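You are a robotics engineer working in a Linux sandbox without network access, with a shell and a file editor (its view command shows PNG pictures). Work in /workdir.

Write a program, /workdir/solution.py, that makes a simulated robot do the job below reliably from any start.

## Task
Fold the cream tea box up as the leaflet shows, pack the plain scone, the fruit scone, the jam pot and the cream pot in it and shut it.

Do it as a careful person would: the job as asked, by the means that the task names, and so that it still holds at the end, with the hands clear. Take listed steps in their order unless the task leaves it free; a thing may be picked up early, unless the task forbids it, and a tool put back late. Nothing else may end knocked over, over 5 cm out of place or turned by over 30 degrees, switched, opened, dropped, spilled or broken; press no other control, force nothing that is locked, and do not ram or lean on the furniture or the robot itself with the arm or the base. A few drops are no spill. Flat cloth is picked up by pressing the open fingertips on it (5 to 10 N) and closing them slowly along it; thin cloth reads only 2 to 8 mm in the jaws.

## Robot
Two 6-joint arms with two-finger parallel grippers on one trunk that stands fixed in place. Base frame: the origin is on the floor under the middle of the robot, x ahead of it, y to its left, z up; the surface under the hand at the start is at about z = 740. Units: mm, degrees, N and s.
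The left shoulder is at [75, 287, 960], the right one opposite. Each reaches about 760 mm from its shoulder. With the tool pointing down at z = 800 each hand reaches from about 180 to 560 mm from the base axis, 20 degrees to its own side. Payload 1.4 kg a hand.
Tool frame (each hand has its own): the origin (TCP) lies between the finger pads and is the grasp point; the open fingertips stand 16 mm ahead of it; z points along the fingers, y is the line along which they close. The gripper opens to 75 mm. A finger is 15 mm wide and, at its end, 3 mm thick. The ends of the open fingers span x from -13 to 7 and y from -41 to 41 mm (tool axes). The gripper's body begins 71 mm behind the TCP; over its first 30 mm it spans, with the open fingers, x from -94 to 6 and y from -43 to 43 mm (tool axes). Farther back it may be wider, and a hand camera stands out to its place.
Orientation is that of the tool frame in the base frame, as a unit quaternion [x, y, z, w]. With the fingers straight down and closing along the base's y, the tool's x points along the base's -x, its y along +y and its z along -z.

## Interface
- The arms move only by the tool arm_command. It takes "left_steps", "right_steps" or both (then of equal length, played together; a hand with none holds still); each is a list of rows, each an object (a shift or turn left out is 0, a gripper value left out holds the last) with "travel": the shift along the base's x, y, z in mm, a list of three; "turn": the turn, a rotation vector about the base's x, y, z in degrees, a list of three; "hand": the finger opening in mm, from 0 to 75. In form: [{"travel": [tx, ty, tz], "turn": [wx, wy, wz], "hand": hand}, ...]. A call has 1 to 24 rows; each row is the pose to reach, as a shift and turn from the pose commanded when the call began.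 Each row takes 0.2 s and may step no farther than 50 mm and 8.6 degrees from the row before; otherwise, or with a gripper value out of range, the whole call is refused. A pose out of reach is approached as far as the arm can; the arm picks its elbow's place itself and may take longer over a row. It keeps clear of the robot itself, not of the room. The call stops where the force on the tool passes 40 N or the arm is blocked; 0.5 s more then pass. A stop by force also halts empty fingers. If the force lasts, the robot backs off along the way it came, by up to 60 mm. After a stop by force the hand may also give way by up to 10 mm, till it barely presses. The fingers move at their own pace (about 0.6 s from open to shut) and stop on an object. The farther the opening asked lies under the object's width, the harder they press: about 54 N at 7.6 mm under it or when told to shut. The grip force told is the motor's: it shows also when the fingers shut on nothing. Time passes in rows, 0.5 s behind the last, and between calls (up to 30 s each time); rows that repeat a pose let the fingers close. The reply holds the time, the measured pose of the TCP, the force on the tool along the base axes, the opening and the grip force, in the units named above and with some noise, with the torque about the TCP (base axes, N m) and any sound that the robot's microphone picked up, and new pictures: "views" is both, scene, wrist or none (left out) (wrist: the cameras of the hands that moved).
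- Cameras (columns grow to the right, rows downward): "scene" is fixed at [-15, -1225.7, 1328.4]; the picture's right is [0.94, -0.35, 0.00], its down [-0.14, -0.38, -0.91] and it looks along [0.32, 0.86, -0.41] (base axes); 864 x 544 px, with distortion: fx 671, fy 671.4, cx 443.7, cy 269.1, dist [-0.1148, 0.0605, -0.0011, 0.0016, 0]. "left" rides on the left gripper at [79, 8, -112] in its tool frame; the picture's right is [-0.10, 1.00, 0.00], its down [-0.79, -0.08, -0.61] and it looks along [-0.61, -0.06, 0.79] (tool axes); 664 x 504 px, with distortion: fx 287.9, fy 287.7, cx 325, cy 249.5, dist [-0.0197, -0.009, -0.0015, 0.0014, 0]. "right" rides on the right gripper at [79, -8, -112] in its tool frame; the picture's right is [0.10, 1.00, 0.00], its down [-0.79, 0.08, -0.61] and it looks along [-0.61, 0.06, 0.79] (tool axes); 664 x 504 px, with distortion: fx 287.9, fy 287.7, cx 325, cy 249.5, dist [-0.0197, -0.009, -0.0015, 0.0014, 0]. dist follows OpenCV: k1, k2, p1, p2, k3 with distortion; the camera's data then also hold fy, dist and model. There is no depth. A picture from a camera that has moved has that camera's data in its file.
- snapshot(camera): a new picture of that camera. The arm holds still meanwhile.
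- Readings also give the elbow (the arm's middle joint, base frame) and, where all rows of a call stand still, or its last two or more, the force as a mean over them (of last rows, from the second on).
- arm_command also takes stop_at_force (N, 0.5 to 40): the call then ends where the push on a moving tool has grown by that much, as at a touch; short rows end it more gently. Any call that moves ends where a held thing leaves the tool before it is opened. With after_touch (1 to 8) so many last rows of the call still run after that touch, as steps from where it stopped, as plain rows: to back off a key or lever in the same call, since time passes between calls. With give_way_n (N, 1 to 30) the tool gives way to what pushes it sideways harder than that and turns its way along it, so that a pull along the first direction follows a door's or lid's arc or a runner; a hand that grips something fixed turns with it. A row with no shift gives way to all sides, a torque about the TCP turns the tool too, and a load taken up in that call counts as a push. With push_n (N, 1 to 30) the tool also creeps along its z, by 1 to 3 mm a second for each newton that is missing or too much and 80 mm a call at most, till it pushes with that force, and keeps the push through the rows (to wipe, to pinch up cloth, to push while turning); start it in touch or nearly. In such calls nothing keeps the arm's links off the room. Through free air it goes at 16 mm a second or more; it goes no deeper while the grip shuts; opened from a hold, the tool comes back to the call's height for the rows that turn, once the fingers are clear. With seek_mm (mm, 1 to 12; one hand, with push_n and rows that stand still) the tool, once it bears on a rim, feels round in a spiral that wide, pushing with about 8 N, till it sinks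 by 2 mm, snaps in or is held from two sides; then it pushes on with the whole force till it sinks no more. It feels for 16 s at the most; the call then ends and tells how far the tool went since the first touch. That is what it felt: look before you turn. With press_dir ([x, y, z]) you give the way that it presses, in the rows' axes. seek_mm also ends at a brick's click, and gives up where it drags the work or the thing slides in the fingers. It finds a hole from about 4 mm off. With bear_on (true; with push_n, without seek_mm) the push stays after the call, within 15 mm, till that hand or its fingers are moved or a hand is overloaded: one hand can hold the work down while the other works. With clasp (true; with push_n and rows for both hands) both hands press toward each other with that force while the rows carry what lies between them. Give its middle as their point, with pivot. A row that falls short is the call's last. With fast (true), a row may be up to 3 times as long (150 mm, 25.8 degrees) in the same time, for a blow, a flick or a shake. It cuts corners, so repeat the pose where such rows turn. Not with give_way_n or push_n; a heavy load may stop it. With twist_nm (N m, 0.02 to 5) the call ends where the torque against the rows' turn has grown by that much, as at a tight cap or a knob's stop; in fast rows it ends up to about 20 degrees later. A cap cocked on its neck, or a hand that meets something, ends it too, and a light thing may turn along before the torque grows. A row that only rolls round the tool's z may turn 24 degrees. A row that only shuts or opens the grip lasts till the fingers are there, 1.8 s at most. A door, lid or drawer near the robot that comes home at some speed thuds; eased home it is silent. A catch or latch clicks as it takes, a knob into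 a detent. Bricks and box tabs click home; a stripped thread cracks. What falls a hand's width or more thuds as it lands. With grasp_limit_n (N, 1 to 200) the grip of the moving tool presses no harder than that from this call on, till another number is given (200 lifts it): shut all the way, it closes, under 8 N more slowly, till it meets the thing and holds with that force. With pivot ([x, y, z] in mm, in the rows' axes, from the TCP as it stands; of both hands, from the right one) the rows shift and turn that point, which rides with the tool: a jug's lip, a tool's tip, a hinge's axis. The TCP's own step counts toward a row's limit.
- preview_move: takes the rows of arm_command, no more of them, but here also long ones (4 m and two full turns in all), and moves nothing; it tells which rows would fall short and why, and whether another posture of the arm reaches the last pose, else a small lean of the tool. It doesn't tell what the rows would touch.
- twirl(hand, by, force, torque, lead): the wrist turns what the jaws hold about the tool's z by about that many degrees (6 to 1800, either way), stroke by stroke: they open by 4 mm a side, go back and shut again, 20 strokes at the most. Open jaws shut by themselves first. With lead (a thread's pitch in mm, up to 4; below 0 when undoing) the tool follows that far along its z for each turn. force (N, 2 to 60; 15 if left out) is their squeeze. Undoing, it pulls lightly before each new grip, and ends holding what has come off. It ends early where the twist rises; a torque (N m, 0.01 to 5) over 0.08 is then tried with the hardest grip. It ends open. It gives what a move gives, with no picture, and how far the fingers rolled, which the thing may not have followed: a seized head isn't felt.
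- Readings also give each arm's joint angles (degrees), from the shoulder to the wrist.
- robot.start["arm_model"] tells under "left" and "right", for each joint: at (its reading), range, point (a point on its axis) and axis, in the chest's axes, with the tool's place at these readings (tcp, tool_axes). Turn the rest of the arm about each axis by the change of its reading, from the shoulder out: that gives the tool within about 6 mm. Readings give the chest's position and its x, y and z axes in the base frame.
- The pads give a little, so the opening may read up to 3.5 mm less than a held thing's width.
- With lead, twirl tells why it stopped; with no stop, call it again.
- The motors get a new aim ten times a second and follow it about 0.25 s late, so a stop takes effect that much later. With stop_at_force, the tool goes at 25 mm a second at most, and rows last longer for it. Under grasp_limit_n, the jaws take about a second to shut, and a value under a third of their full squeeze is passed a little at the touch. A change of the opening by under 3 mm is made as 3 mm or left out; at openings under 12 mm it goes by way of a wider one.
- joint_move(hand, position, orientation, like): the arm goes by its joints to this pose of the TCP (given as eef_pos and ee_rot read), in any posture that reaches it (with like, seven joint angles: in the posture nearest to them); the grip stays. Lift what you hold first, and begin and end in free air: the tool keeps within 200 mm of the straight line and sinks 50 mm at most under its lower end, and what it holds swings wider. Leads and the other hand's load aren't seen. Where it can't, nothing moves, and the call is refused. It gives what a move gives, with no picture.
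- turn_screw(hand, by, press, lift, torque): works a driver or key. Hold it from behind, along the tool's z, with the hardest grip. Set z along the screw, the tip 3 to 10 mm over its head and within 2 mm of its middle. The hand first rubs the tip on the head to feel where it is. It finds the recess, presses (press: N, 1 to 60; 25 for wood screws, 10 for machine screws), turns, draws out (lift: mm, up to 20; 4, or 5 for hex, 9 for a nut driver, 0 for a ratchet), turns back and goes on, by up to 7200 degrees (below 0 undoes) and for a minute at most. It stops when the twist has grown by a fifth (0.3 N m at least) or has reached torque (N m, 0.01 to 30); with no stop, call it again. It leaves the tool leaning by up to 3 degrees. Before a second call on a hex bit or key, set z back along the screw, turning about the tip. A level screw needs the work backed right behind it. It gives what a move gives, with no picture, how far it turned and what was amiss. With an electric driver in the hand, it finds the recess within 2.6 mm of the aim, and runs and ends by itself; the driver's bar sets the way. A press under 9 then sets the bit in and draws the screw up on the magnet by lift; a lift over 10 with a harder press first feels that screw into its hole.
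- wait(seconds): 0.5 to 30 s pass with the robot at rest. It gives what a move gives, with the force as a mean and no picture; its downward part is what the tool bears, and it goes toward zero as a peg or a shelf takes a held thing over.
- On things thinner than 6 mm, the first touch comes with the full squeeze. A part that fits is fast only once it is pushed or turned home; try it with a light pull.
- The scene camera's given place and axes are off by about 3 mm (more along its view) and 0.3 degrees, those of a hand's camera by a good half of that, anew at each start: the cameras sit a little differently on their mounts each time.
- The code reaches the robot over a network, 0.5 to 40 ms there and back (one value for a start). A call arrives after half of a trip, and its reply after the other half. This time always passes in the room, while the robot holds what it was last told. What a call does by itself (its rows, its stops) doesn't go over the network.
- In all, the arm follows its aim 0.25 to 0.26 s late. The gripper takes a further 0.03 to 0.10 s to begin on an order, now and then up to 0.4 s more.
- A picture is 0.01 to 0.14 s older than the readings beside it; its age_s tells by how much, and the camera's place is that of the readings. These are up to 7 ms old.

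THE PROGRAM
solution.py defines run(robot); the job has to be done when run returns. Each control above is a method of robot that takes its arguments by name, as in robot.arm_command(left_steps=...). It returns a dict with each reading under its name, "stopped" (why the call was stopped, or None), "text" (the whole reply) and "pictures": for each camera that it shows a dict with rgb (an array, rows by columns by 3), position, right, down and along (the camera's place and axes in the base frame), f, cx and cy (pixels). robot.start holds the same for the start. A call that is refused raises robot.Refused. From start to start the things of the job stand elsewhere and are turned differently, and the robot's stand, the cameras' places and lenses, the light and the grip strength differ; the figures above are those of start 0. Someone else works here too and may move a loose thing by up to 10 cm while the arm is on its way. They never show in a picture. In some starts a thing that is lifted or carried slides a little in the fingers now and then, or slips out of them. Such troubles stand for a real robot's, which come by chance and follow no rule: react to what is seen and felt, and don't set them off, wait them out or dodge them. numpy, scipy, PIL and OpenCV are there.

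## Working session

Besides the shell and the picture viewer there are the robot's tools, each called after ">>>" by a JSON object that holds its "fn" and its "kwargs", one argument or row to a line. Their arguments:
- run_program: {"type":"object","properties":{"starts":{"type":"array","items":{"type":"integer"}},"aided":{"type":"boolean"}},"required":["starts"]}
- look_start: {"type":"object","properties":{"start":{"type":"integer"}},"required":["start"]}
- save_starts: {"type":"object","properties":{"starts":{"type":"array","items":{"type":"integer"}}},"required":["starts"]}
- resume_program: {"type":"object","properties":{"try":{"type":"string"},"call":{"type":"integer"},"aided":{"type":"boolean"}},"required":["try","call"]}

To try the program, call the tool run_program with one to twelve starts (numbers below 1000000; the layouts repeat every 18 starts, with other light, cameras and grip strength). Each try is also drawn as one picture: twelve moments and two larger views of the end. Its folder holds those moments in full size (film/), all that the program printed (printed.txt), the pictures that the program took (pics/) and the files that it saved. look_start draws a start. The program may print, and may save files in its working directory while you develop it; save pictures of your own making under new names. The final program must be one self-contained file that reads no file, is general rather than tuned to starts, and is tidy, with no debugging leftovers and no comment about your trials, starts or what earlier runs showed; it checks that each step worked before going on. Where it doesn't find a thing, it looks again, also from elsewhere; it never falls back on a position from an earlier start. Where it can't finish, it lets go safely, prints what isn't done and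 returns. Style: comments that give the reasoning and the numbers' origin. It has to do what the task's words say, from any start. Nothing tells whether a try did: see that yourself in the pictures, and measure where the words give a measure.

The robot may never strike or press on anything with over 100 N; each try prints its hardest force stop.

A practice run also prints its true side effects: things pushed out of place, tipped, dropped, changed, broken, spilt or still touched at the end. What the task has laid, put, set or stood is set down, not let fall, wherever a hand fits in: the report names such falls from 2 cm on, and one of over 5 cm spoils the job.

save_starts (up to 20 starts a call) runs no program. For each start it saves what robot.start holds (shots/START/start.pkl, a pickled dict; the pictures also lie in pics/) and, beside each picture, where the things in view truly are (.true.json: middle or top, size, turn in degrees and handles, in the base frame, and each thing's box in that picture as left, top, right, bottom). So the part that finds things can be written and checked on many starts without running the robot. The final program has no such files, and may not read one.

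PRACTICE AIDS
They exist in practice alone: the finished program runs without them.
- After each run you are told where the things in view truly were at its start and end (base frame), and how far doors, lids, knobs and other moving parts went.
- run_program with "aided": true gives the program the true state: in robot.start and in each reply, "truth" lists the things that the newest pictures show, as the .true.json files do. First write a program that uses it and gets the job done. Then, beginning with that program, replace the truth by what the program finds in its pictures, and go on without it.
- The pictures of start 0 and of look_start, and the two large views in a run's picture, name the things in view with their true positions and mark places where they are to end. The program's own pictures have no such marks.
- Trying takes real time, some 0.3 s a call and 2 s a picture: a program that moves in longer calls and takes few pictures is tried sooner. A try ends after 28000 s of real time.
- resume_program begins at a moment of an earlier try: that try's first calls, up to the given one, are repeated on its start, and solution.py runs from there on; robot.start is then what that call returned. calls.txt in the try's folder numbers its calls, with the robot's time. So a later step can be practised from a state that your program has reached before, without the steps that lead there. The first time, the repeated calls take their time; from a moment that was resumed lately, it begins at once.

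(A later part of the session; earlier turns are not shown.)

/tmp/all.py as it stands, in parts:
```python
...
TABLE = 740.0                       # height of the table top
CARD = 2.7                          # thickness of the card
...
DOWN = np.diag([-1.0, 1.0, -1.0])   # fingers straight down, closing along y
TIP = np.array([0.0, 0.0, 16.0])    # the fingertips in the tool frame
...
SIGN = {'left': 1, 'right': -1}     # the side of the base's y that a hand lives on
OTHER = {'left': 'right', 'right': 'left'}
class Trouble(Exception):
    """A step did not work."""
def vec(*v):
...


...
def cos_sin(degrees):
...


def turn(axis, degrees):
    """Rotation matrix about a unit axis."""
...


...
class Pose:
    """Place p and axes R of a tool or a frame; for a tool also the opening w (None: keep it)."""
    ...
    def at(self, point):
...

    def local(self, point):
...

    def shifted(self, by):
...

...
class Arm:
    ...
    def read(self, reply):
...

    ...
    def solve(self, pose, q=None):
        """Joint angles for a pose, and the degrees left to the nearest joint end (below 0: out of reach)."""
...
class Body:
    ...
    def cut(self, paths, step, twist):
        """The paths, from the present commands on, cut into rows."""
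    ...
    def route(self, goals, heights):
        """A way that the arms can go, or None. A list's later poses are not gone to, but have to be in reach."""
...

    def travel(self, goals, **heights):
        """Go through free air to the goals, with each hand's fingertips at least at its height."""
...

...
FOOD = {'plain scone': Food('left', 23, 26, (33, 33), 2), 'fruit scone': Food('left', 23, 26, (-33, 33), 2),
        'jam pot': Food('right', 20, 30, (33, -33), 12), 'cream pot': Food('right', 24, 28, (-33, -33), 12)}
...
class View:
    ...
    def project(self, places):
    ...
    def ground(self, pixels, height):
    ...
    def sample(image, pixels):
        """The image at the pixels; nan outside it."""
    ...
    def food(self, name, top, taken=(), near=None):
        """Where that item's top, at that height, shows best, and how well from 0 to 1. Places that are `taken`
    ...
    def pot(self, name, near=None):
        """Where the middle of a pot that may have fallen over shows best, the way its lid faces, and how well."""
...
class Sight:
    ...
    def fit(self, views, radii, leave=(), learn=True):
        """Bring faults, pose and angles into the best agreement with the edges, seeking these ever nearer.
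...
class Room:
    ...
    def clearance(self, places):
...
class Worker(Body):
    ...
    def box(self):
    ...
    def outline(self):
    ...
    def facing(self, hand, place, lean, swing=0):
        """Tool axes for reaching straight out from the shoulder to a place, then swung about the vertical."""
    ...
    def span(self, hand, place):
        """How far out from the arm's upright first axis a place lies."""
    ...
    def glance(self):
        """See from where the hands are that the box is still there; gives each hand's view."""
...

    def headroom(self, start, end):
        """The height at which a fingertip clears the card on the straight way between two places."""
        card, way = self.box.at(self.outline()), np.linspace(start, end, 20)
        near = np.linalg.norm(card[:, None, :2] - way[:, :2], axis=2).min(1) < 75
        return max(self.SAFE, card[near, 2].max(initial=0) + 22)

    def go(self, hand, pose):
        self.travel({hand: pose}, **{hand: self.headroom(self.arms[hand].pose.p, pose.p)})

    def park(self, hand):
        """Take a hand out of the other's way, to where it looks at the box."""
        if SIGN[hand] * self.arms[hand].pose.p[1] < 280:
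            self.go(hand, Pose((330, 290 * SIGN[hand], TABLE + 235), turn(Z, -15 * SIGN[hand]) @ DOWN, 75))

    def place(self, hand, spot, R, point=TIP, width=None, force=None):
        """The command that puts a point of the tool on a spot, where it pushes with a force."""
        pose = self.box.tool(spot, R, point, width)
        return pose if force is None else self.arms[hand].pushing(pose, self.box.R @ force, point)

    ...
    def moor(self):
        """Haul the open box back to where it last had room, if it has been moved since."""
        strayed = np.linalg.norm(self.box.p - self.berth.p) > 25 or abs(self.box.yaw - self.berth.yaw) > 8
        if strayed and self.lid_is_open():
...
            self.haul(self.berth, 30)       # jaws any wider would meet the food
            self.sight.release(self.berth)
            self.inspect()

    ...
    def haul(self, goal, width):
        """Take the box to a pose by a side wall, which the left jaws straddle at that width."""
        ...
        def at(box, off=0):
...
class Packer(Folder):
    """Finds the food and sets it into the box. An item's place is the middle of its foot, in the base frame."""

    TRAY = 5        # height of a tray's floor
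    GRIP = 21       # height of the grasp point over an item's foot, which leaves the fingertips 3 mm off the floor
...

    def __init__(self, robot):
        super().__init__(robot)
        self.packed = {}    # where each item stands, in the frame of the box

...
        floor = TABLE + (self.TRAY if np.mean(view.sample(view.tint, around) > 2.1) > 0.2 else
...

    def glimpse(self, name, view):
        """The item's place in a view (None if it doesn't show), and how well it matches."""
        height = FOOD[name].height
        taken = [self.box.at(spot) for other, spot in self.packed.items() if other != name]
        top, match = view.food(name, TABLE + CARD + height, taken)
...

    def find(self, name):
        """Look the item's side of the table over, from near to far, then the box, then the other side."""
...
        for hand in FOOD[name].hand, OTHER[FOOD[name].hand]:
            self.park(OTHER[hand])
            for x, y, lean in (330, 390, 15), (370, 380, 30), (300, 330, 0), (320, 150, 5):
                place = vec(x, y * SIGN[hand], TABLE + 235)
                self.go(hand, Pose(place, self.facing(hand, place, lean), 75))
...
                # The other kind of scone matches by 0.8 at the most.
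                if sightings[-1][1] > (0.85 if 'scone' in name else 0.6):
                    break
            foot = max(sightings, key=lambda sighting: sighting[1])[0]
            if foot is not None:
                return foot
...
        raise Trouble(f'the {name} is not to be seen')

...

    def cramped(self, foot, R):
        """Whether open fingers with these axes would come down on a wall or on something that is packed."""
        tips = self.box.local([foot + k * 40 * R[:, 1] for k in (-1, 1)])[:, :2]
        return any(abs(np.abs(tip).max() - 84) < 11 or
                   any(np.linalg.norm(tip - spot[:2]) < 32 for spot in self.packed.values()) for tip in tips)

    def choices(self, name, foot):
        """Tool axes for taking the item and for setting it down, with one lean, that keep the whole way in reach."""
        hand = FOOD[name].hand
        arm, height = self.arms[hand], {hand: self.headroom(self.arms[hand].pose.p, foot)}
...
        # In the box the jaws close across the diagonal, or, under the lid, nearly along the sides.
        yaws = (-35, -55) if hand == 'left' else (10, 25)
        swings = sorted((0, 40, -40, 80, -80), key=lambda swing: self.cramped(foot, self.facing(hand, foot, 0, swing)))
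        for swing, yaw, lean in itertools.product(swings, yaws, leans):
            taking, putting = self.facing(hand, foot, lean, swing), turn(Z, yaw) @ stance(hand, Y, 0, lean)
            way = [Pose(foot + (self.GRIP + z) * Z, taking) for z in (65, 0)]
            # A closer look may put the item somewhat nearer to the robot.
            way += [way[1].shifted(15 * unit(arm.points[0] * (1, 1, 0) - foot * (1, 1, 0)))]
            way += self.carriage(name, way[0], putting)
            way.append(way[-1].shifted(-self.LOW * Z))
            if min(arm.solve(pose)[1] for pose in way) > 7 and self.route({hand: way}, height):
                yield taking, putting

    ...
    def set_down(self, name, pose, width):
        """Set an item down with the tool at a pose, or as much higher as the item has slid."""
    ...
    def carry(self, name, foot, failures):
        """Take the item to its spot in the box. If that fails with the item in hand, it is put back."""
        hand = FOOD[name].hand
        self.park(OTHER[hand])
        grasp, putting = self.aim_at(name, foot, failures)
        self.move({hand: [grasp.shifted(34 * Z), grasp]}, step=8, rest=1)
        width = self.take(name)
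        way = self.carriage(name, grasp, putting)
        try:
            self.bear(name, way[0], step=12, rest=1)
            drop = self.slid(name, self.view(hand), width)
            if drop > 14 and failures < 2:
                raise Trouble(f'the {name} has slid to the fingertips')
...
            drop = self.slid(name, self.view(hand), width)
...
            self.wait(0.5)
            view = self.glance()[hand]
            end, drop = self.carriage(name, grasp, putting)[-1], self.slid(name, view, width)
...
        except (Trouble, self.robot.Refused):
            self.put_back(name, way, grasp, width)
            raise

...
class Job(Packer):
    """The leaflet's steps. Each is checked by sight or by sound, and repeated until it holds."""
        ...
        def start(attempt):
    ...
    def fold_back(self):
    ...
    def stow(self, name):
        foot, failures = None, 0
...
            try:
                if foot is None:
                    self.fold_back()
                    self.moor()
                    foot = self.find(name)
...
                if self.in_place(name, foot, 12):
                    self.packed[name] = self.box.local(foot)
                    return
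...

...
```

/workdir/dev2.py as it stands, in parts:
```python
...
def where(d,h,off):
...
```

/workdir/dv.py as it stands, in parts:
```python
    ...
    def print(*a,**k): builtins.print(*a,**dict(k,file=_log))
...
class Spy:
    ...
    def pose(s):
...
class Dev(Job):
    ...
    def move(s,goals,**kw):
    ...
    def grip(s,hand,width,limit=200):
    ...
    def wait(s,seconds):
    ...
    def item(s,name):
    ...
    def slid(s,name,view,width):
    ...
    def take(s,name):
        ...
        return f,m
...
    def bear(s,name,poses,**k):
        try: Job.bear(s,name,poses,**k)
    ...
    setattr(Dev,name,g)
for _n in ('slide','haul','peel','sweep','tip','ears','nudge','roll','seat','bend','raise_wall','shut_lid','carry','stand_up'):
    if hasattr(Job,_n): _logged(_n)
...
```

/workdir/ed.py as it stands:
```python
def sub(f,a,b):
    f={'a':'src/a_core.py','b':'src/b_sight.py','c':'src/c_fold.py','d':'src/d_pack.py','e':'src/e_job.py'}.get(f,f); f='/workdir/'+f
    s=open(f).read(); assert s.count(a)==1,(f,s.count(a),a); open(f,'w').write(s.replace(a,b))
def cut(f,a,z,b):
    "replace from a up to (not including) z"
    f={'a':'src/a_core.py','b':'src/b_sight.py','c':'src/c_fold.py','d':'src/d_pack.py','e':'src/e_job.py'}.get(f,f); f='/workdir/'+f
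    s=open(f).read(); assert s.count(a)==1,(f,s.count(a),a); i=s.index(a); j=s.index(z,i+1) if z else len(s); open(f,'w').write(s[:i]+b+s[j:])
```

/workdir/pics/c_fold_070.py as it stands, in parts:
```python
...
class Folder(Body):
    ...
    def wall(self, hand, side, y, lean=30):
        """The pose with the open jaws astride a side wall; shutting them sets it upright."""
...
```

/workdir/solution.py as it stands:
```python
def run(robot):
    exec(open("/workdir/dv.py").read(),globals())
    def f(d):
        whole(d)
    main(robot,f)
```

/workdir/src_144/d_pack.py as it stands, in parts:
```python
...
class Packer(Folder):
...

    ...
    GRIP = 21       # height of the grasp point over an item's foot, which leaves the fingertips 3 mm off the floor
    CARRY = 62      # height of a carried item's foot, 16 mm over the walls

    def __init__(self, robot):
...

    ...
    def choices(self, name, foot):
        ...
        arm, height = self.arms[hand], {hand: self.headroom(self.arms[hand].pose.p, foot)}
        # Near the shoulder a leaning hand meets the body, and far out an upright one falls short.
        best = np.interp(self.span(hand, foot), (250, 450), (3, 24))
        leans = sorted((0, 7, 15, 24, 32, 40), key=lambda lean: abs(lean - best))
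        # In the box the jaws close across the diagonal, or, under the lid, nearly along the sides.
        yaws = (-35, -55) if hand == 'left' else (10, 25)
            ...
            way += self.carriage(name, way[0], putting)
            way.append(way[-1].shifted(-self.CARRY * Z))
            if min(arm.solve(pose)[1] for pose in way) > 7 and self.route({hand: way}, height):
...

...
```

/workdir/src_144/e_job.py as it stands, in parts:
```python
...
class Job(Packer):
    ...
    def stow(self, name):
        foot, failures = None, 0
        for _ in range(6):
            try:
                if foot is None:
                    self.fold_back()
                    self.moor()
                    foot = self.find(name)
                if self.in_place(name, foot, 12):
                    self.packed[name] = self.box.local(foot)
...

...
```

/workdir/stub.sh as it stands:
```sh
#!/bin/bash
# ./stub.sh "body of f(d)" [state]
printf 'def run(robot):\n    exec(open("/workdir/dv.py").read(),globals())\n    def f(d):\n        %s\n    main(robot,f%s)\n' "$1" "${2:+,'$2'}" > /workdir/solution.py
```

```bash
cd /workdir; cat > /tmp/e2.py <<'E'
exec(open('/workdir/ed.py').read())
# headroom, go, park move to Worker
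cut('d','    def headroom(self, start, end):','    def glimpse(self','')
sub('c','''    def place(self, hand, spot, R, point=TIP''','''    def headroom(self, start, end):
        """The height at which a fingertip clears the card on the straight way between two places."""
        card, way = self.box.at(self.outline()), np.linspace(start, end, 20)
        near = np.linalg.norm(card[:, None, :2] - way[:, :2], axis=2).min(1) < 75
        return max(self.SAFE, card[near, 2].max(initial=0) + 22)

    def go(self, hand, pose):
        self.travel({hand: pose}, **{hand: self.headroom(self.arms[hand].pose.p, pose.p)})

    def park(self, hand):
        """Take a hand out of the other's way, to where it looks at the box."""
        if SIGN[hand] * self.arms[hand].pose.p[1] < 280:
            self.go(hand, Pose((330, 290 * SIGN[hand], TABLE + 235), turn(Z, -15 * SIGN[hand]) @ DOWN, 75))

    def place(self, hand, spot, R, point=TIP''')
sub('c','''            self.haul(self.berth, 30)       # jaws''','''            self.park('right')
            self.haul(self.berth, 30)       # jaws''')
sub('d','''    CARRY = 62      # height of a carried item's foot, 16 mm over the walls
''','''    LOW = 45        # height of a carried item's foot: 10 mm over the other food, and no farther to fall than need be
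    HOP = 17        # how much higher it goes to cross a wall
''')
cut('d','    def glimpse(self','    def cramped(self','''    def foot_of(self, view, place, height):
        """Where a thing stands that shows at a place, `height` over its foot: on a tray, in the box or on the table."""
        around = view.project([(*place[:2] + 40 * vec(*cos_sin(a)), TABLE + CARD) for a in range(0, 360, 15)])
        floor = TABLE + (self.TRAY if np.mean(view.sample(view.tint, around) > 2.1) > 0.2 else
                         CARD if np.abs(self.box.local(place)[:2]).max() < 84 else 0)
        return view.ground(view.project(place), floor + height) - height * Z

    def glimpse(self, name, view):
        """The item's place in a view (None if it doesn't show), and how well it matches."""
        height = FOOD[name].height
        taken = [self.box.at(spot) for other, spot in self.packed.items() if other != name]
        top, match = view.food(name, TABLE + CARD + height, taken)
        return self.foot_of(view, top, height) if match > 0.45 else None, match

    def find(self, name):
        """Look the item's side of the table over, from near to far, then the box, then the other side."""
        sightings, views = [], []
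        for hand in FOOD[name].hand, OTHER[FOOD[name].hand]:
            self.park(OTHER[hand])
            for x, y, lean in (330, 390, 15), (370, 380, 30), (300, 330, 0), (320, 150, 5):
                place = vec(x, y * SIGN[hand], TABLE + 235)
                self.go(hand, Pose(place, self.facing(hand, place, lean), 75))
                views.append(self.view(hand))
                sightings.append(self.glimpse(name, views[-1]))
                # The other kind of scone matches by 0.8 at the most.
                if sightings[-1][1] > (0.85 if 'scone' in name else 0.6):
                    break
            foot = max(sightings, key=lambda sighting: sighting[1])[0]
            if foot is not None:
                return foot
            if 'pot' in name and hand == 'right':
                middle, _, match = max((view.pot(name) for view in views), key=lambda fit: fit[2])
                if match > 0.3:
                    return self.stand_up(name, middle - 20 * Z)
        raise Trouble(f'the {name} is not to be seen')

    def make_room(self, foot):
        """Haul the box away from an item so close behind the raised lid that the hand would come down on that."""
        card, away, (x, y, _) = self.outline(), self.box.R[:, 1], self.box.local(foot)
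        lack = y + 95 - card[:, 1].min()
        if abs(x) < 170 and y < -89 and lack > 0:
            shifts = [shift for shift in np.arange(30, min(lack, 90) + 40, 10)
                      if self.room.clearance(self.box.at(card[card[:, 1] > 0]) + shift * away) > 3]
            self.berth = self.box.shifted(max(shifts, default=0) * away)
            self.moor()

    def meets_card(self, pose):
        """Whether the open hand would touch the box at this pose, or on its way straight down to it."""
        x, y, z = pose.local(np.concatenate([self.box.at(self.outline()) - up * Z for up in (0, 40, 80, 120)])).T
        # The fingers widen toward the body, which stands out 94 mm on one side, and the camera 100 on the other.
        return np.any((z < 20) & (np.abs(y) < np.minimum(48 - 0.4 * z, 75)) &
                      (x > np.maximum(z - 28, -100)) & (x < np.where(z < -80, 105, 14)))

    def lean_for(self, hand, place):
        """Near the shoulder a leaning hand meets the body, and far out an upright one falls short."""
        return np.interp(self.span(hand, place), (250, 450), (3, 24))

    def tippings(self, foot, top):
        """Ways for the right hand to come down on a fallen pot, tip its lid up, set it down and rise again."""
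        arm, swings = self.arms['right'], vec(0, 40, 80, -40, -80)
        height = {'right': self.headroom(arm.pose.p, foot)}
        x, y, _ = top @ self.facing('right', foot, 0) @ DOWN
        # The table allows leans from -25 to 50. Let go within 50 degrees of upright, a pot settles on its foot;
        # one that stood on its lid settles on its side.
        for before, after in (-25, 50), (50, -25), (-10, 50), (50, -10), (5, 55), (50, 0):
            # The jaws close across the pot's axis.
            across = math.degrees(math.atan2(*np.sign(after - before) * vec(y, x)))
            for first, last in itertools.product(np.sign(before) * swings if top[2] else [across],
                                                 swings if after > 0 else -swings):
                axes = [self.facing('right', foot, *how) for how in np.linspace((before, first), (after, last), 5)]
                way = [Pose(foot + 88 * Z, axes[0], 75), Pose(foot + 23 * Z, axes[0]),
                       *(Pose(foot + 50 * Z, R) for R in axes),
                       Pose(foot + (32 if top[2] else 27) * Z, axes[-1]), Pose(foot + 88 * Z, axes[-1])]
                if (all(arm.solve(pose)[1] > 7 and not self.meets_card(pose) for pose in way)
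                        and self.route({'right': way}, height)):
                    yield way

    def stand_up(self, name, foot):
        """See from close by how a pot lies, and tip it until it stands; gives its place."""
        for attempt in range(5):
            self.make_room(foot)
            self.park('left')
            self.go('right', Pose(foot + 100 * Z, self.facing('right', foot, self.lean_for('right', foot)), 75))
            view = self.view('right')
            middle, top, match = view.pot(name, near=foot)
            if match < 0.3:
                raise Trouble(f'the {name} has gone')
            foot = self.foot_of(view, middle, FOOD[name].height / 2 if top[2] else FOOD[name].radius)
            if top[2] > 0:
                return foot
            ways = list(itertools.islice(self.tippings(foot, top), max(1, attempt)))
            if not ways:
                break
            over, grasp, *way, clear = ways[-1]
            self.go('right', over)
            self.move({'right': grasp}, step=8, rest=1)
            width = self.take(name)
            try:
                self.bear(name, way, step=8, twist=6, rest=2)
            finally:
                self.grip('right', width + 14)
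            self.move({'right': clear}, rest=1)
        raise Trouble(f'the {name} has fallen over and cannot be stood up')

    def carriage(self, name, start, R):
        """Poses that lift an item, take it up to the box, across and to over its spot, where the tool has the axes R."""
        end = self.place(FOOD[name].hand, vec(*FOOD[name].spot, self.LOW + self.GRIP), R, np.zeros(3))
        lifted, high = vec(*start.p[:2], end.p[2]), self.headroom(start.p, end.p)
        if high > self.SAFE + 13:
            # The item crosses the raised lid 35 mm higher than a fingertip would, for it may slide until it hangs
            # 30 mm under them.
            rear = self.outline()[:, 1].min()
            places = [self.box.at((0, rear + y, z - TABLE))
                      for y, z in ((-70, end.p[2]), (-70, high + 35), (85, high + 35))]
        else:
            # It rises 20 mm short of the wall.
            line = np.linspace(lifted, end.p, 100)
            near = line[(np.abs(self.box.local(line)[:, :2]) < 134).all(1)][0]
            places = [near, near + self.HOP * Z]
        return [Pose(lifted, start.R), *(Pose(place, end.R) for place in places), end.shifted(self.HOP * Z), end]

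''')
sub('d','''        # Near the shoulder a leaning hand meets the body, and far out an upright one falls short.
        best = np.interp(self.span(hand, foot), (250, 450), (3, 24))
        leans = sorted((0, 7, 15, 24, 32, 40), key=lambda lean: abs(lean - best))
''','''        leans = sorted((0, 7, 15, 24, 32, 40), key=lambda lean: abs(lean - self.lean_for(hand, foot)))
''')
sub('d','way[-1].shifted(-self.CARRY * Z))','way[-1].shifted(-self.LOW * Z))')
cut('d','''            self.bear(name, [pose.shifted(drop * Z) for pose in way[:2]]''','''        except (Trouble, self.robot.Refused):
            self.put_back''','''            self.bear(name, [pose.shifted(drop * Z) for pose in way[:2]], step=28, twist=6, rest=1)
            drop = self.slid(name, self.view(hand), width)
            # A row's rest at each corner keeps the lagging arm from cutting it.
            self.bear(name, [pose.shifted(drop * Z) for pose in way[1:] for _ in range(2)], step=28, twist=6)
            self.wait(0.5)
            view = self.glance()[hand]
            end, drop = self.carriage(name, grasp, putting)[-1], self.slid(name, view, width)
            rise = drop + self.HOP * (np.linalg.norm(end.p - way[-1].p) > 15)
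            self.bear(name, [way[-1].shifted(rise * Z), end.shifted(rise * Z)])
            self.set_down(name, end.shifted((CARD - self.LOW) * Z), width)
''')
sub('e','''        for _ in range(6):
            try:
                if foot is None:
                    self.fold_back()
                    self.moor()
                    foot = self.find(name)
''','''        for attempt in range(6):
            try:
                if foot is None:
                    self.fold_back()
                    self.moor()
                    foot = self.find(name)
                    self.make_room(foot)
                    if attempt and 'pot' in name:
                        foot = self.stand_up(name, foot)
''')
sub('dv.py',"'shut_lid','carry'):","'shut_lid','carry','stand_up'):")
sub('dv.py',"    def bear(s,name,poses,**k):",'''    def tippings(s,foot,top):
        for w in Job.tippings(s,foot,top):
            f=lambda p:(round(math.degrees(math.acos(-p.R[2,2]))*np.sign(-p.R[2,0])),round(math.degrees(math.atan2(-p.R[0,1],p.R[1,1]))))
            print(s.spy.n,'   tipping',np.round(foot),top,'lean,heading',f(w[1]),f(w[-1]),[(k[:3],np.round(s.item(k)),s.spy.T[k]['tilt']) for k in('jam pot','cream pot')]); yield w
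    def bear(s,name,poses,**k):''')
E
python3 /tmp/e2.py; awk 'length>120{print FILENAME": "FNR}' src/*.py; cat src/*.py > /tmp/all.py; python3 -m pyflakes /tmp/all.py 2>&1 | head; ls runs/144_start307/ck_* runs/144_start300/ck_* runs/144_start308/ck_* | tr '\n' ' ' | sed 's/runs.144_start//g'
```

```text
src/d_pack.py: 122
python3.13: No module named pyflakes
300/ck_0012.pkl 300/ck_0023.pkl 300/ck_0049.pkl 300/ck_0060.pkl 300/ck_0076.pkl 300/ck_0096.pkl 300/ck_0112.pkl 300/ck_0132.pkl 300/ck_0152.pkl 300/ck_0166.pkl 300/ck_0193.pkl 300/ck_0205.pkl 300/ck_0219.pkl 300/ck_0239.pkl 300/ck_0259.pkl 300/ck_0275.pkl 300/ck_0295.pkl 300/ck_0315.pkl 300/ck_0335.pkl 300/ck_0410.pkl 300/ck_0484.pkl 300/ck_0509.pkl 307/ck_0012.pkl 307/ck_0038.pkl 307/ck_0054.pkl 307/ck_0074.pkl 307/ck_0090.pkl 307/ck_0104.pkl 307/ck_0124.pkl 307/ck_0144.pkl 307/ck_0158.pkl 307/ck_0186.pkl 307/ck_0198.pkl 307/ck_0218.pkl 307/ck_0238.pkl 307/ck_0254.pkl 307/ck_0268.pkl 307/ck_0288.pkl 307/ck_0308.pkl 307/ck_0328.pkl 307/ck_0405.pkl 307/ck_0437.pkl 307/ck_0469.pkl 307/ck_0501.pkl 307/ck_0533.pkl 307/ck_0565.pkl 307/ck_0572.pkl 307/ck_0605.pkl 307/ck_0637.pkl 307/ck_0669.pkl 307/ck_0701.pkl 307/ck_0733.pkl 307/ck_0765.pkl 307/ck_0772.pkl 307/ck_0780.pkl 307/ck_0784.pkl 307/ck_0788.pkl 307/ck_0792.pkl 307/ck_0796.pkl 307/ck_0829.pkl 307/ck_0861.pkl 307/ck_0893.pkl 307/ck_0925.pkl 307/ck_0957.pkl 307/ck_0989.pkl 307/ck_0996.pkl 307/ck_1029.pkl 307/ck_1061.pkl 307/ck_1093.pkl 307/ck_1125.pkl 307/ck_1157.pkl 307/ck_1189.pkl 307/ck_1196.pkl 308/ck_0012.pkl 308/ck_0024.pkl 308/ck_0052.pkl 308/ck_0068.pkl 308/ck_0082.pkl 308/ck_0102.pkl 308/ck_0118.pkl 308/ck_0132.pkl 308/ck_0152.pkl 308/ck_0172.pkl 308/ck_0186.pkl 308/ck_0214.pkl 308/ck_0226.pkl 308/ck_0246.pkl 308/ck_0266.pkl 308/ck_0282.pkl 308/ck_0296.pkl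 308/ck_0316.pkl 308/ck_0336.pkl 308/ck_0356.pkl 308/ck_0434.pkl 308/ck_0468.pkl 308/ck_0522.pkl 308/ck_0541.pkl 308/ck_0559.pkl 308/ck_0570.pkl 308/ck_0584.pkl 308/ck_0602.pkl 308/ck_0626.pkl 308/ck_0658.pkl 308/ck_0690.pkl 308/ck_0722.pkl 308/ck_0754.pkl 308/ck_0786.pkl 308/ck_0793.pkl 308/ck_0826.pkl 308/ck_0858.pkl 308/ck_0890.pkl 308/ck_0922.pkl 308/ck_0954.pkl 308/ck_0986.pkl 308/ck_0993.pkl 308/ck_1001.pkl 308/ck_1005.pkl 308/ck_1009.pkl 308/ck_1013.pkl 308/ck_1017.pkl 308/ck_1050.pkl 308/ck_1082.pkl 308/ck_1114.pkl 308/ck_1146.pkl 308/ck_1178.pkl 308/ck_1210.pkl 308/ck_1217.pkl 308/ck_1250.pkl 308/ck_1282.pkl 308/ck_1314.pkl 308/ck_1346.pkl 308/ck_1378.pkl 308/ck_1410.pkl 308/ck_1417.pkl 
```

```bash
cd /workdir; cat > /tmp/e3.py <<'E'
exec(open('/workdir/ed.py').read())
cut('d','    def carriage(self, name, start, R):','            # It rises 20 mm short','''    def carriage(self, name, start, R):
        """Poses that lift an item and take it up to the box, across, and over its spot with the tool's axes at R."""
        end = self.place(FOOD[name].hand, vec(*FOOD[name].spot, self.LOW + self.GRIP), R, np.zeros(3))
        lifted, high = vec(*start.p[:2], end.p[2]), self.headroom(start.p, end.p)
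        (x, y, z), rear = self.box.local(lifted), self.outline()[:, 1].min()
        if y < -89 and high > self.SAFE + 13:
            # The item stays low until it is behind the raised lid. It crosses that 35 mm higher than a fingertip
            # would, for it may slide until it hangs 30 mm under them.
            behind, top = (0, rear - 70) if y < rear - 70 else (x, y), high + 35 - TABLE
            places = self.box.at([(*behind, z), (*behind, top), (0, rear + 85, top)])
        else:
''')
E
python3 /tmp/e3.py; ./stub.sh "whole(d,'pack','shut')" '144_start30[078]'
```

```text
(no output)
```

>>> {"fn": "resume_program", "kwargs": {
  "try": "144_start307",
  "call": 405,
  "aided": true
}}

```text
start 307: the program ran to its end; ended at 924 s after 116 calls; force stops 0; side effects: none; picture: runs/145_start307/film.png
truly, at the start (base frame, mm): cream tea box middle [393.0, 63.0, 741.0], turned 176.0 degrees; plain scone middle [462.0, 432.0, 760.0], turned 13.0 degrees; cream tea box inside top [393.0, 61.0, 743.0], turned 176.0 degrees; fruit scone middle [375.0, 412.0, 760.0], turned 53.0 degrees; jam pot middle [516.0, -422.0, 760.0], turned 15.0 degrees; cream pot middle [492.0, -335.0, 759.0], turned 15.0 degrees; cream tea box right lid wing middle [281.0, -149.0, 741.0], turned to 0.0 degrees (shut 90.0, open 0.0); cream tea box right front ear middle [296.0, 183.0, 741.0], turned to -0.0 degrees (shut 90.0, open 0.0); cream tea box right side middle [288.0, 71.0, 741.0], turned to 0.0 degrees (shut 90.0, open 0.0); cream tea box lid middle [377.0, -153.0, 741.0], turned to 0.0 degrees (shut 90.0, open 0.0); cream tea box right back ear middle [280.0, -39.0, 741.0], turned to 0.0 degrees (shut 90.0, open 0.0); cream tea box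 front wall middle [401.0, 173.0, 741.0], turned to -0.0 degrees (shut 90.0, open 0.0); cream tea box back wall middle [385.0, -48.0, 741.0], turned to -0.0 degrees (shut 90.0, open 0.0); cream tea box wall top middle [403.0, 198.0, 741.0], turned to 0.0 degrees (shut 90.0, open 0.0); cream tea box inner wall middle [405.0, 223.0, 741.0], turned to 0.0 degrees (shut 90.0, open 0.0); cream tea box lid flap middle [370.0, -253.0, 741.0], turned to 0.0 degrees (shut 90.0, open 0.0)
truly, at the end (base frame, mm): cream tea box middle [384.0, 41.0, 741.0], turned 176.0 degrees; cream tea box inside top [384.0, 39.0, 743.0], turned 176.0 degrees; cream tea box wall top middle [391.0, 127.0, 785.0], turned to 88.5 degrees (shut 90.0, open 0.0); cream tea box right side middle [301.0, 47.0, 763.0], turned to 89.6 degrees (shut 90.0, open 0.0); cream tea box right lid wing middle [305.0, 42.0, 765.0], turned to 90.0 degrees (shut 90.0, open 0.0); cream tea box lid middle [384.0, 34.0, 781.0], turned to 95.0 degrees (shut 90.0, open 0.0); cream tea box right back ear middle [318.0, -40.0, 763.0], turned to 89.3 degrees (shut 90.0, open 0.0); cream tea box inner wall middle [391.0, 123.0, 764.0], turned to 90.6 degrees (shut 90.0, open 0.0); cream tea box front wall middle [391.0, 130.0, 763.0], turned to 89.3 degrees (shut 90.0, open 0.0); cream tea box lid flap middle [390.0, 118.0, 761.0], turned to 84.5 degrees (shut 90.0, open 0.0); cream tea box back wall middle [378.0, -49.0, 763.0], turned to 87.2 degrees (shut 90.0, open 0.0); cream tea box left side middle [468.0, 35.0, 763.0], turned to 89.6 degrees (shut 90.0, open 0.0); preserves tray middle [504.0, -378.0, 745.0], turned 15.0 degrees; scone tray middle [419.0, 422.0, 745.0], turned 103.0 degrees
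truly, parts that move: cream tea box right lid wing turns from 90 (shut) to 0 (open) degrees: 0 at the start, 0 to 151.7 on the way, 90 at the end; cream tea box right front ear turns from 90 (shut) to 0 (open) degrees: -0 at the start, -27.9 to 142.4 on the way, 89.5 at the end; cream tea box right side turns from 90 (shut) to 0 (open) degrees: 0 at the start, -0.1 to 146.5 on the way, 89.6 at the end; cream tea box lid turns from 90 (shut) to 0 (open) degrees: 0 at the start, -1.2 to 95.1 on the way, 95 at the end; cream tea box right back ear turns from 90 (shut) to 0 (open) degrees: 0 at the start, -27.9 to 146.9 on the way, 89.3 at the end; cream tea box front wall turns from 90 (shut) to 0 (open) degrees: -0 at the start, -0.1 to 90 on the way, 89.3 at the end; cream tea box back wall turns from 90 (shut) to 0 (open) degrees: -0 at the start, -0.2 to 90.7 on the way, 87.2 at the end; cream tea box wall top turns from 90 (shut) to 0 (open) degrees: 0 at the start, 0 to 97.2 on the way, 88.5 at the end
done
```

```bash
cd /workdir; cut -c1-220 runs/145_start307/log.txt
```

```text
resumed inspect 726.7 726.7
406 727s  see plain [425.  68. 743.] 0.94 err[-3.1 -0.5] z743  
406 727s  see fruit [361.  73. 743.] 0.95 err[-1.2 -1.7] z743  
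411 732s  see jam p None 0.07   TILT87
414 734s  see jam p None 0.08   TILT87
417 736s  see jam p None 0.10   TILT87
420 739s  see jam p None 0.07   TILT87
420 739s STAND_UP jam pot
424    tipping [ 526. -424.  745.] [-0.6 -0.8  0. ] lean,heading (-25, -130) (50, -15) [('jam', array([ 534., -426.,  765.]), 87), ('cre', array([ 495., -338.,  759.]), 0)]
429    took jam p 38.8
431    bear z 31 w 38.8 [ 8. -0. -2.] tilt 12 
436 769s CARRY jam pot 0
440 772s  see jam p [ 517. -417.  745.] 0.86 err[-6.9  1. ] z745  
442 773s  see jam p [ 515. -416.  745.] 0.86 err[-9.   1.2] z745  
445    took jam p 39.1
446    bear z 64 w 39.1 [ 8. -2. -6.] tilt 0 
448    bear z 69 w 39.1 [ 7.  1. -9.] tilt 1 
451    bear z 71 w 39.1 [  7.   0. -10.] tilt 1 
454 792s    glance  [83 78] box[389.2  37.9] -5.3 err[-0.8 -0.9] 0.0 RS=90/89 LS=90/89 RFE=90/90? LFE=90/90 RBE=87/87 LBE=94/93 FW=89/89 WT=88/88 IW=91/90 BW=39/38 LID=5/6? FL=56/56? RW=92/90? LW=86/90
455    bear z 70 w 39.1 [ 6. -0. -9.] tilt 1 
456    bear z 54 w 39.1 [  6.  -1. -10.] tilt 1 
462 800s    glance  [82 87] box[389.1  38. ] -5.3 err[-0.9 -0.8] 0.0 LW=86/90
462 800s  see jam p [425.   1. 743.] 0.93 err[-0.2 -0. ] z743  
465 804s  see cream [ 486. -338.  745.] 0.85 err[-8.5 -0.5] z745  
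465 804s CARRY cream pot 0
469 806s  see cream [ 487. -338.  745.] 0.99 err[-7.5 -0.4] z745  
471 808s  see cream [ 486. -338.  745.] 1.00 err[-8.7 -0.1] z745  
474    took cream 46.9
475    bear z 64 w 46.9 [ 8. -0. -8.] tilt 0 
477    bear z 68 w 46.9 [ 8.  1. -9.] tilt 1 
480    bear z 70 w 46.9 [  5.   1. -12.] tilt 1 
483 826s    glance  [84 81] box[389.3  37.9] -5.4 err[-0.7 -0.9] -0.0 LW=89/90?
484    bear z 70 w 46.9 [  4.   1. -12.] tilt 1 
485    bear z 54 w 46.9 [  5.   0. -12.] tilt 1 
491 834s    glance  [80 87] box[389.3  37.9] -5.4 err[-0.7 -0.9] -0.1
491 834s  see cream [358.   7. 743.] 0.99 err[-0.9 -0.9] z743  
495 837s    inspect  [92 95] box[389.1  37.6] -5.3 err[-0.9 -1.2] 0.1
496 837s  see plain [425.  68. 743.] 0.76 err[-3.4 -0.6] z743  
496 837s  see fruit [360.  73. 743.] 0.95 err[-1.8 -1.9] z743  
496 837s  see jam p [425.  -0. 743.] 0.89 err[ 0.2 -0.7] z743  
496 837s  see cream [359.   7. 743.] 1.00 err[-0.4 -1.3] z743  
496 837s SHUT_LID
500 847s    approach  [77 89] box[389.2  37.4] -5.3 err[-0.8 -1.4] -0.0
      held BW=87 LID=95 FL=84 F [ 0.9 -0.  -0.5] [-0.1  0.4 18.5]
516 891s    inspect FAILED [22 60] box[389.2  37.4] -5.3 err[ 1.2 -1.2] -0.6 LBE=92/89? BW=88/87 LID=94/95 FL=85/84
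520 905s    inspect  [53 35 59 80] box[390.   37.1] -4.2 err[ 2.1 -1.4] 0.6 LID=90/95 FL=82/84 LW=93/90?
END box[390.   37.1] -4.2 err[ 2.1 -1.4] 0.6 RS=90/90 LS=90/89? RFE=90/90 LFE=90/90? RBE=88/89 LBE=92/89? FW=89/89 WT=88/88 IW=91/91 BW=86/87 LID=90/95 FL=82/84 RW=91/90 LW=93/90?
```

>>> {"fn": "resume_program", "kwargs": {
  "try": "144_start308",
  "call": 626,
  "aided": true
}}

```text
start 308: the program ran to its end; ended at 1363 s after 347 calls; force stops 0; side effects: none; picture: runs/146_start308/film.png
truly, at the start (base frame, mm): cream tea box middle [457.0, 111.0, 741.0], turned 142.0 degrees; plain scone middle [541.0, 491.0, 760.0], turned 151.0 degrees; cream tea box inside top [456.0, 109.0, 743.0], turned 142.0 degrees; fruit scone middle [619.0, 447.0, 760.0], turned -169.0 degrees; jam pot middle [561.0, -283.0, 760.0], turned 177.0 degrees; cream pot middle [556.0, -373.0, 759.0], turned 177.0 degrees; cream tea box right side middle [374.0, 175.0, 741.0], turned to 0.0 degrees (shut 90.0, open 0.0); cream tea box right back ear middle [307.0, 88.0, 741.0], turned to 0.0 degrees (shut 90.0, open 0.0); preserves tray middle [558.0, -328.0, 745.0], turned 177.0 degrees; cream tea box right front ear middle [443.0, 265.0, 741.0], turned to 0.0 degrees (shut 90.0, open 0.0); cream tea box back wall middle [390.0, 23.0, 741.0], turned to -0.0 degrees (shut 90.0, open 0.0); cream tea box right lid wing middle [247.0, -4.0, 741.0], turned to 0.0 degrees (shut 90.0, open 0.0); cream tea box front wall middle [525.0, 199.0, 741.0], turned to -0.0 degrees (shut 90.0, open 0.0); cream tea box lid middle [325.0, -60.0, 741.0], turned to -0.0 degrees (shut 90.0, open 0.0); cream tea box wall top middle [540.0, 218.0, 741.0], turned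 to -0.0 degrees (shut 90.0, open 0.0); cream tea box inner wall middle [555.0, 238.0, 741.0], turned to 0.0 degrees (shut 90.0, open 0.0)
truly, at the end (base frame, mm): cream tea box middle [391.0, 168.0, 741.0], turned 175.0 degrees; plain scone middle [431.0, 195.0, 758.0], turned 89.0 degrees; cream tea box inside top [391.0, 167.0, 743.0], turned 175.0 degrees; fruit scone middle [362.0, 203.0, 758.0], turned 135.0 degrees; jam pot middle [422.0, 132.0, 758.0], turned 139.0 degrees; cream pot middle [357.0, 139.0, 757.0], turned -8.0 degrees; cream tea box lid flap middle [373.0, -57.0, 914.0], turned to 55.7 degrees (shut 90.0, open 0.0); cream tea box right lid wing middle [298.0, 10.0, 847.0], turned to 90.2 degrees (shut 90.0, open 0.0); cream tea box lid middle [377.0, -7.0, 834.0], turned to 6.5 degrees (shut 90.0, open 0.0); cream tea box left lid wing middle [457.0, -3.0, 847.0], turned to 90.4 degrees (shut 90.0, open 0.0); cream tea box right side middle [307.0, 175.0, 763.0], turned to 90.2 degrees (shut 90.0, open 0.0); cream tea box wall top middle [398.0, 254.0, 785.0], turned to 88.8 degrees (shut 90.0, open 0.0); cream tea box right back ear middle [325.0, 87.0, 763.0], turned to 88.5 degrees (shut 90.0, open 0.0); cream tea box inner wall middle [398.0, 250.0, 763.0], turned to 90.3 degrees (shut 90.0, open 0.0); cream tea box front wall middle [398.0, 257.0, 763.0], turned to 89.3 degrees (shut 90.0, open 0.0); cream tea box back wall middle [382.0, 64.0, 756.0], turned to 42.6 degrees (shut 90.0, open 0.0)
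truly, parts that move: cream tea box right side turns from 90 (shut) to 0 (open) degrees: 0 at the start, -0.8 to 146.5 on the way, 90.2 at the end; cream tea box right back ear turns from 90 (shut) to 0 (open) degrees: 0 at the start, -27.9 to 149.5 on the way, 88.5 at the end; cream tea box right front ear turns from 90 (shut) to 0 (open) degrees: 0 at the start, -27.9 to 139.1 on the way, 89.5 at the end; cream tea box back wall turns from 90 (shut) to 0 (open) degrees: -0 at the start, -1.7 to 90.6 on the way, 42.6 at the end; cream tea box right lid wing turns from 90 (shut) to 0 (open) degrees: 0 at the start, 0 to 151.4 on the way, 90.2 at the end; cream tea box front wall turns from 90 (shut) to 0 (open) degrees: -0 at the start, -0.1 to 89.8 on the way, 89.3 at the end; cream tea box lid turns from 90 (shut) to 0 (open) degrees: -0 at the start, -1.3 to 18.5 on the way, 6.5 at the end; cream tea box wall top turns from 90 (shut) to 0 (open) degrees: -0 at the start, -0 to 97.2 on the way, 88.8 at the end
FAILED Trouble('could not shut the lid')
```

```bash
cd /workdir; cut -c1-200 runs/146_start308/log.txt | head -90
```

```text
resumed inspect 1014.1 1014.2
627 1014s  see plain [411.  74. 743.] 0.87 err[ 3.7 -5.4] z743  
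627 1014s  see fruit [342.  82. 743.] 0.95 err[ 4.1 -5.5] z743  
627 1014s  see jam p [403.  11. 743.] 0.85 err[ 5.1 -5.7] z743  
   ! 629 arm_command ['stops so far: 1']
   ! 631 arm_command ['stops so far: 1']
632 1020s  see cream None 0.13   TILT180
   ! 634 arm_command ['stops so far: 1']
635 1022s  see cream None 0.16   TILT180
   ! 637 arm_command ['stops so far: 1']
638 1024s  see cream None 0.15   TILT180
   ! 640 arm_command ['stops so far: 1']
641 1027s  see cream None 0.11   TILT180
   ! 643 arm_command ['stops so far: 1']
   ! 645 arm_command ['stops so far: 1']
646 1034s  see cream None 0.05   TILT180
   ! 648 arm_command ['stops so far: 1']
649 1036s  see cream None 0.06   TILT180
   ! 651 arm_command ['stops so far: 1']
652 1038s  see cream None 0.12   TILT180
   ! 654 arm_command ['stops so far: 1']
655 1041s  see cream None 0.11   TILT180
pack the cream pot: the cream pot is not to be seen
   ! 657 arm_command ['stops so far: 1']
659 1044s    inspect  [93 94] box[373.4  46.8] -4.7 err[ 6.7 -5.4] -0.6 RS=90/90 LS=90/89? RFE=90/90 LFE=90/90? RBE=88/88 LBE=93/93? FW=89/89 WT=88/89 IW=91/90 BW=43/43~ LID=7/7 FL=55/56 RW=90/90 LW=9
   ! 661 arm_command ['stops so far: 1']
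   ! 663 arm_command ['stops so far: 1']
664 1053s  see cream None 0.12   TILT180
   ! 666 arm_command ['stops so far: 1']
667 1055s  see cream None 0.15   TILT180
   ! 669 arm_command ['stops so far: 1']
670 1058s  see cream None 0.16   TILT180
   ! 672 arm_command ['stops so far: 1']
673 1060s  see cream None 0.10   TILT180
   ! 675 arm_command ['stops so far: 1']
   ! 677 arm_command ['stops so far: 1']
678 1067s  see cream None 0.06   TILT180
   ! 680 arm_command ['stops so far: 1']
681 1069s  see cream None 0.06   TILT180
   ! 683 arm_command ['stops so far: 1']
684 1071s  see cream None 0.13   TILT180
   ! 686 arm_command ['stops so far: 1']
687 1074s  see cream None 0.10   TILT180
pack the cream pot: the cream pot is not to be seen
   ! 689 arm_command ['stops so far: 1']
691 1076s    inspect  [93 94] box[373.6  46.6] -4.7 err[ 6.9 -5.5] -0.7
   ! 693 arm_command ['stops so far: 1']
   ! 695 arm_command ['stops so far: 1']
696 1085s  see cream None 0.15   TILT180
   ! 698 arm_command ['stops so far: 1']
699 1087s  see cream None 0.16   TILT180
   ! 701 arm_command ['stops so far: 1']
702 1089s  see cream None 0.17   TILT180
   ! 704 arm_command ['stops so far: 1']
705 1092s  see cream None 0.11   TILT180
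   ! 707 arm_command ['stops so far: 1']
   ! 709 arm_command ['stops so far: 1']
710 1099s  see cream None 0.06   TILT180
   ! 712 arm_command ['stops so far: 1']
713 1101s  see cream None 0.05   TILT180
   ! 715 arm_command ['stops so far: 1']
716 1103s  see cream None 0.14   TILT180
   ! 718 arm_command ['stops so far: 1']
719 1106s  see cream None 0.14   TILT180
pack the cream pot: the cream pot is not to be seen
   ! 721 arm_command ['stops so far: 1']
723 1108s    inspect  [93 94] box[373.5  46.7] -4.7 err[ 6.8 -5.4] -0.7
   ! 725 arm_command ['stops so far: 1']
   ! 727 arm_command ['stops so far: 1']
728 1118s  see cream None 0.11   TILT180
   ! 730 arm_command ['stops so far: 1']
731 1120s  see cream None 0.18   TILT180
   ! 733 arm_command ['stops so far: 1']
734 1122s  see cream None 0.19   TILT180
   ! 736 arm_command ['stops so far: 1']
737 1124s  see cream None 0.16   TILT180
   ! 739 arm_command ['stops so far: 1']
   ! 741 arm_command ['stops so far: 1']
742 1131s  see cream None 0.06   TILT180
   ! 744 arm_command ['stops so far: 1']
745 1133s  see cream None 0.06   TILT180
   ! 747 arm_command ['stops so far: 1']
748 1136s  see cream None 0.10   TILT180
   ! 750 arm_command ['stops so far: 1']
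751 1138s  see cream None 0.12   TILT180
pack the cream pot: the cream pot is not to be seen
   ! 753 arm_command ['stops so far: 1']
755 1140s    inspect  [94 94] box[373.9  47. ] -4.6 err[ 7.1 -5.1] -0.6
   ! 757 arm_command ['stops so far: 1']
   ! 759 arm_command ['stops so far: 1']
```

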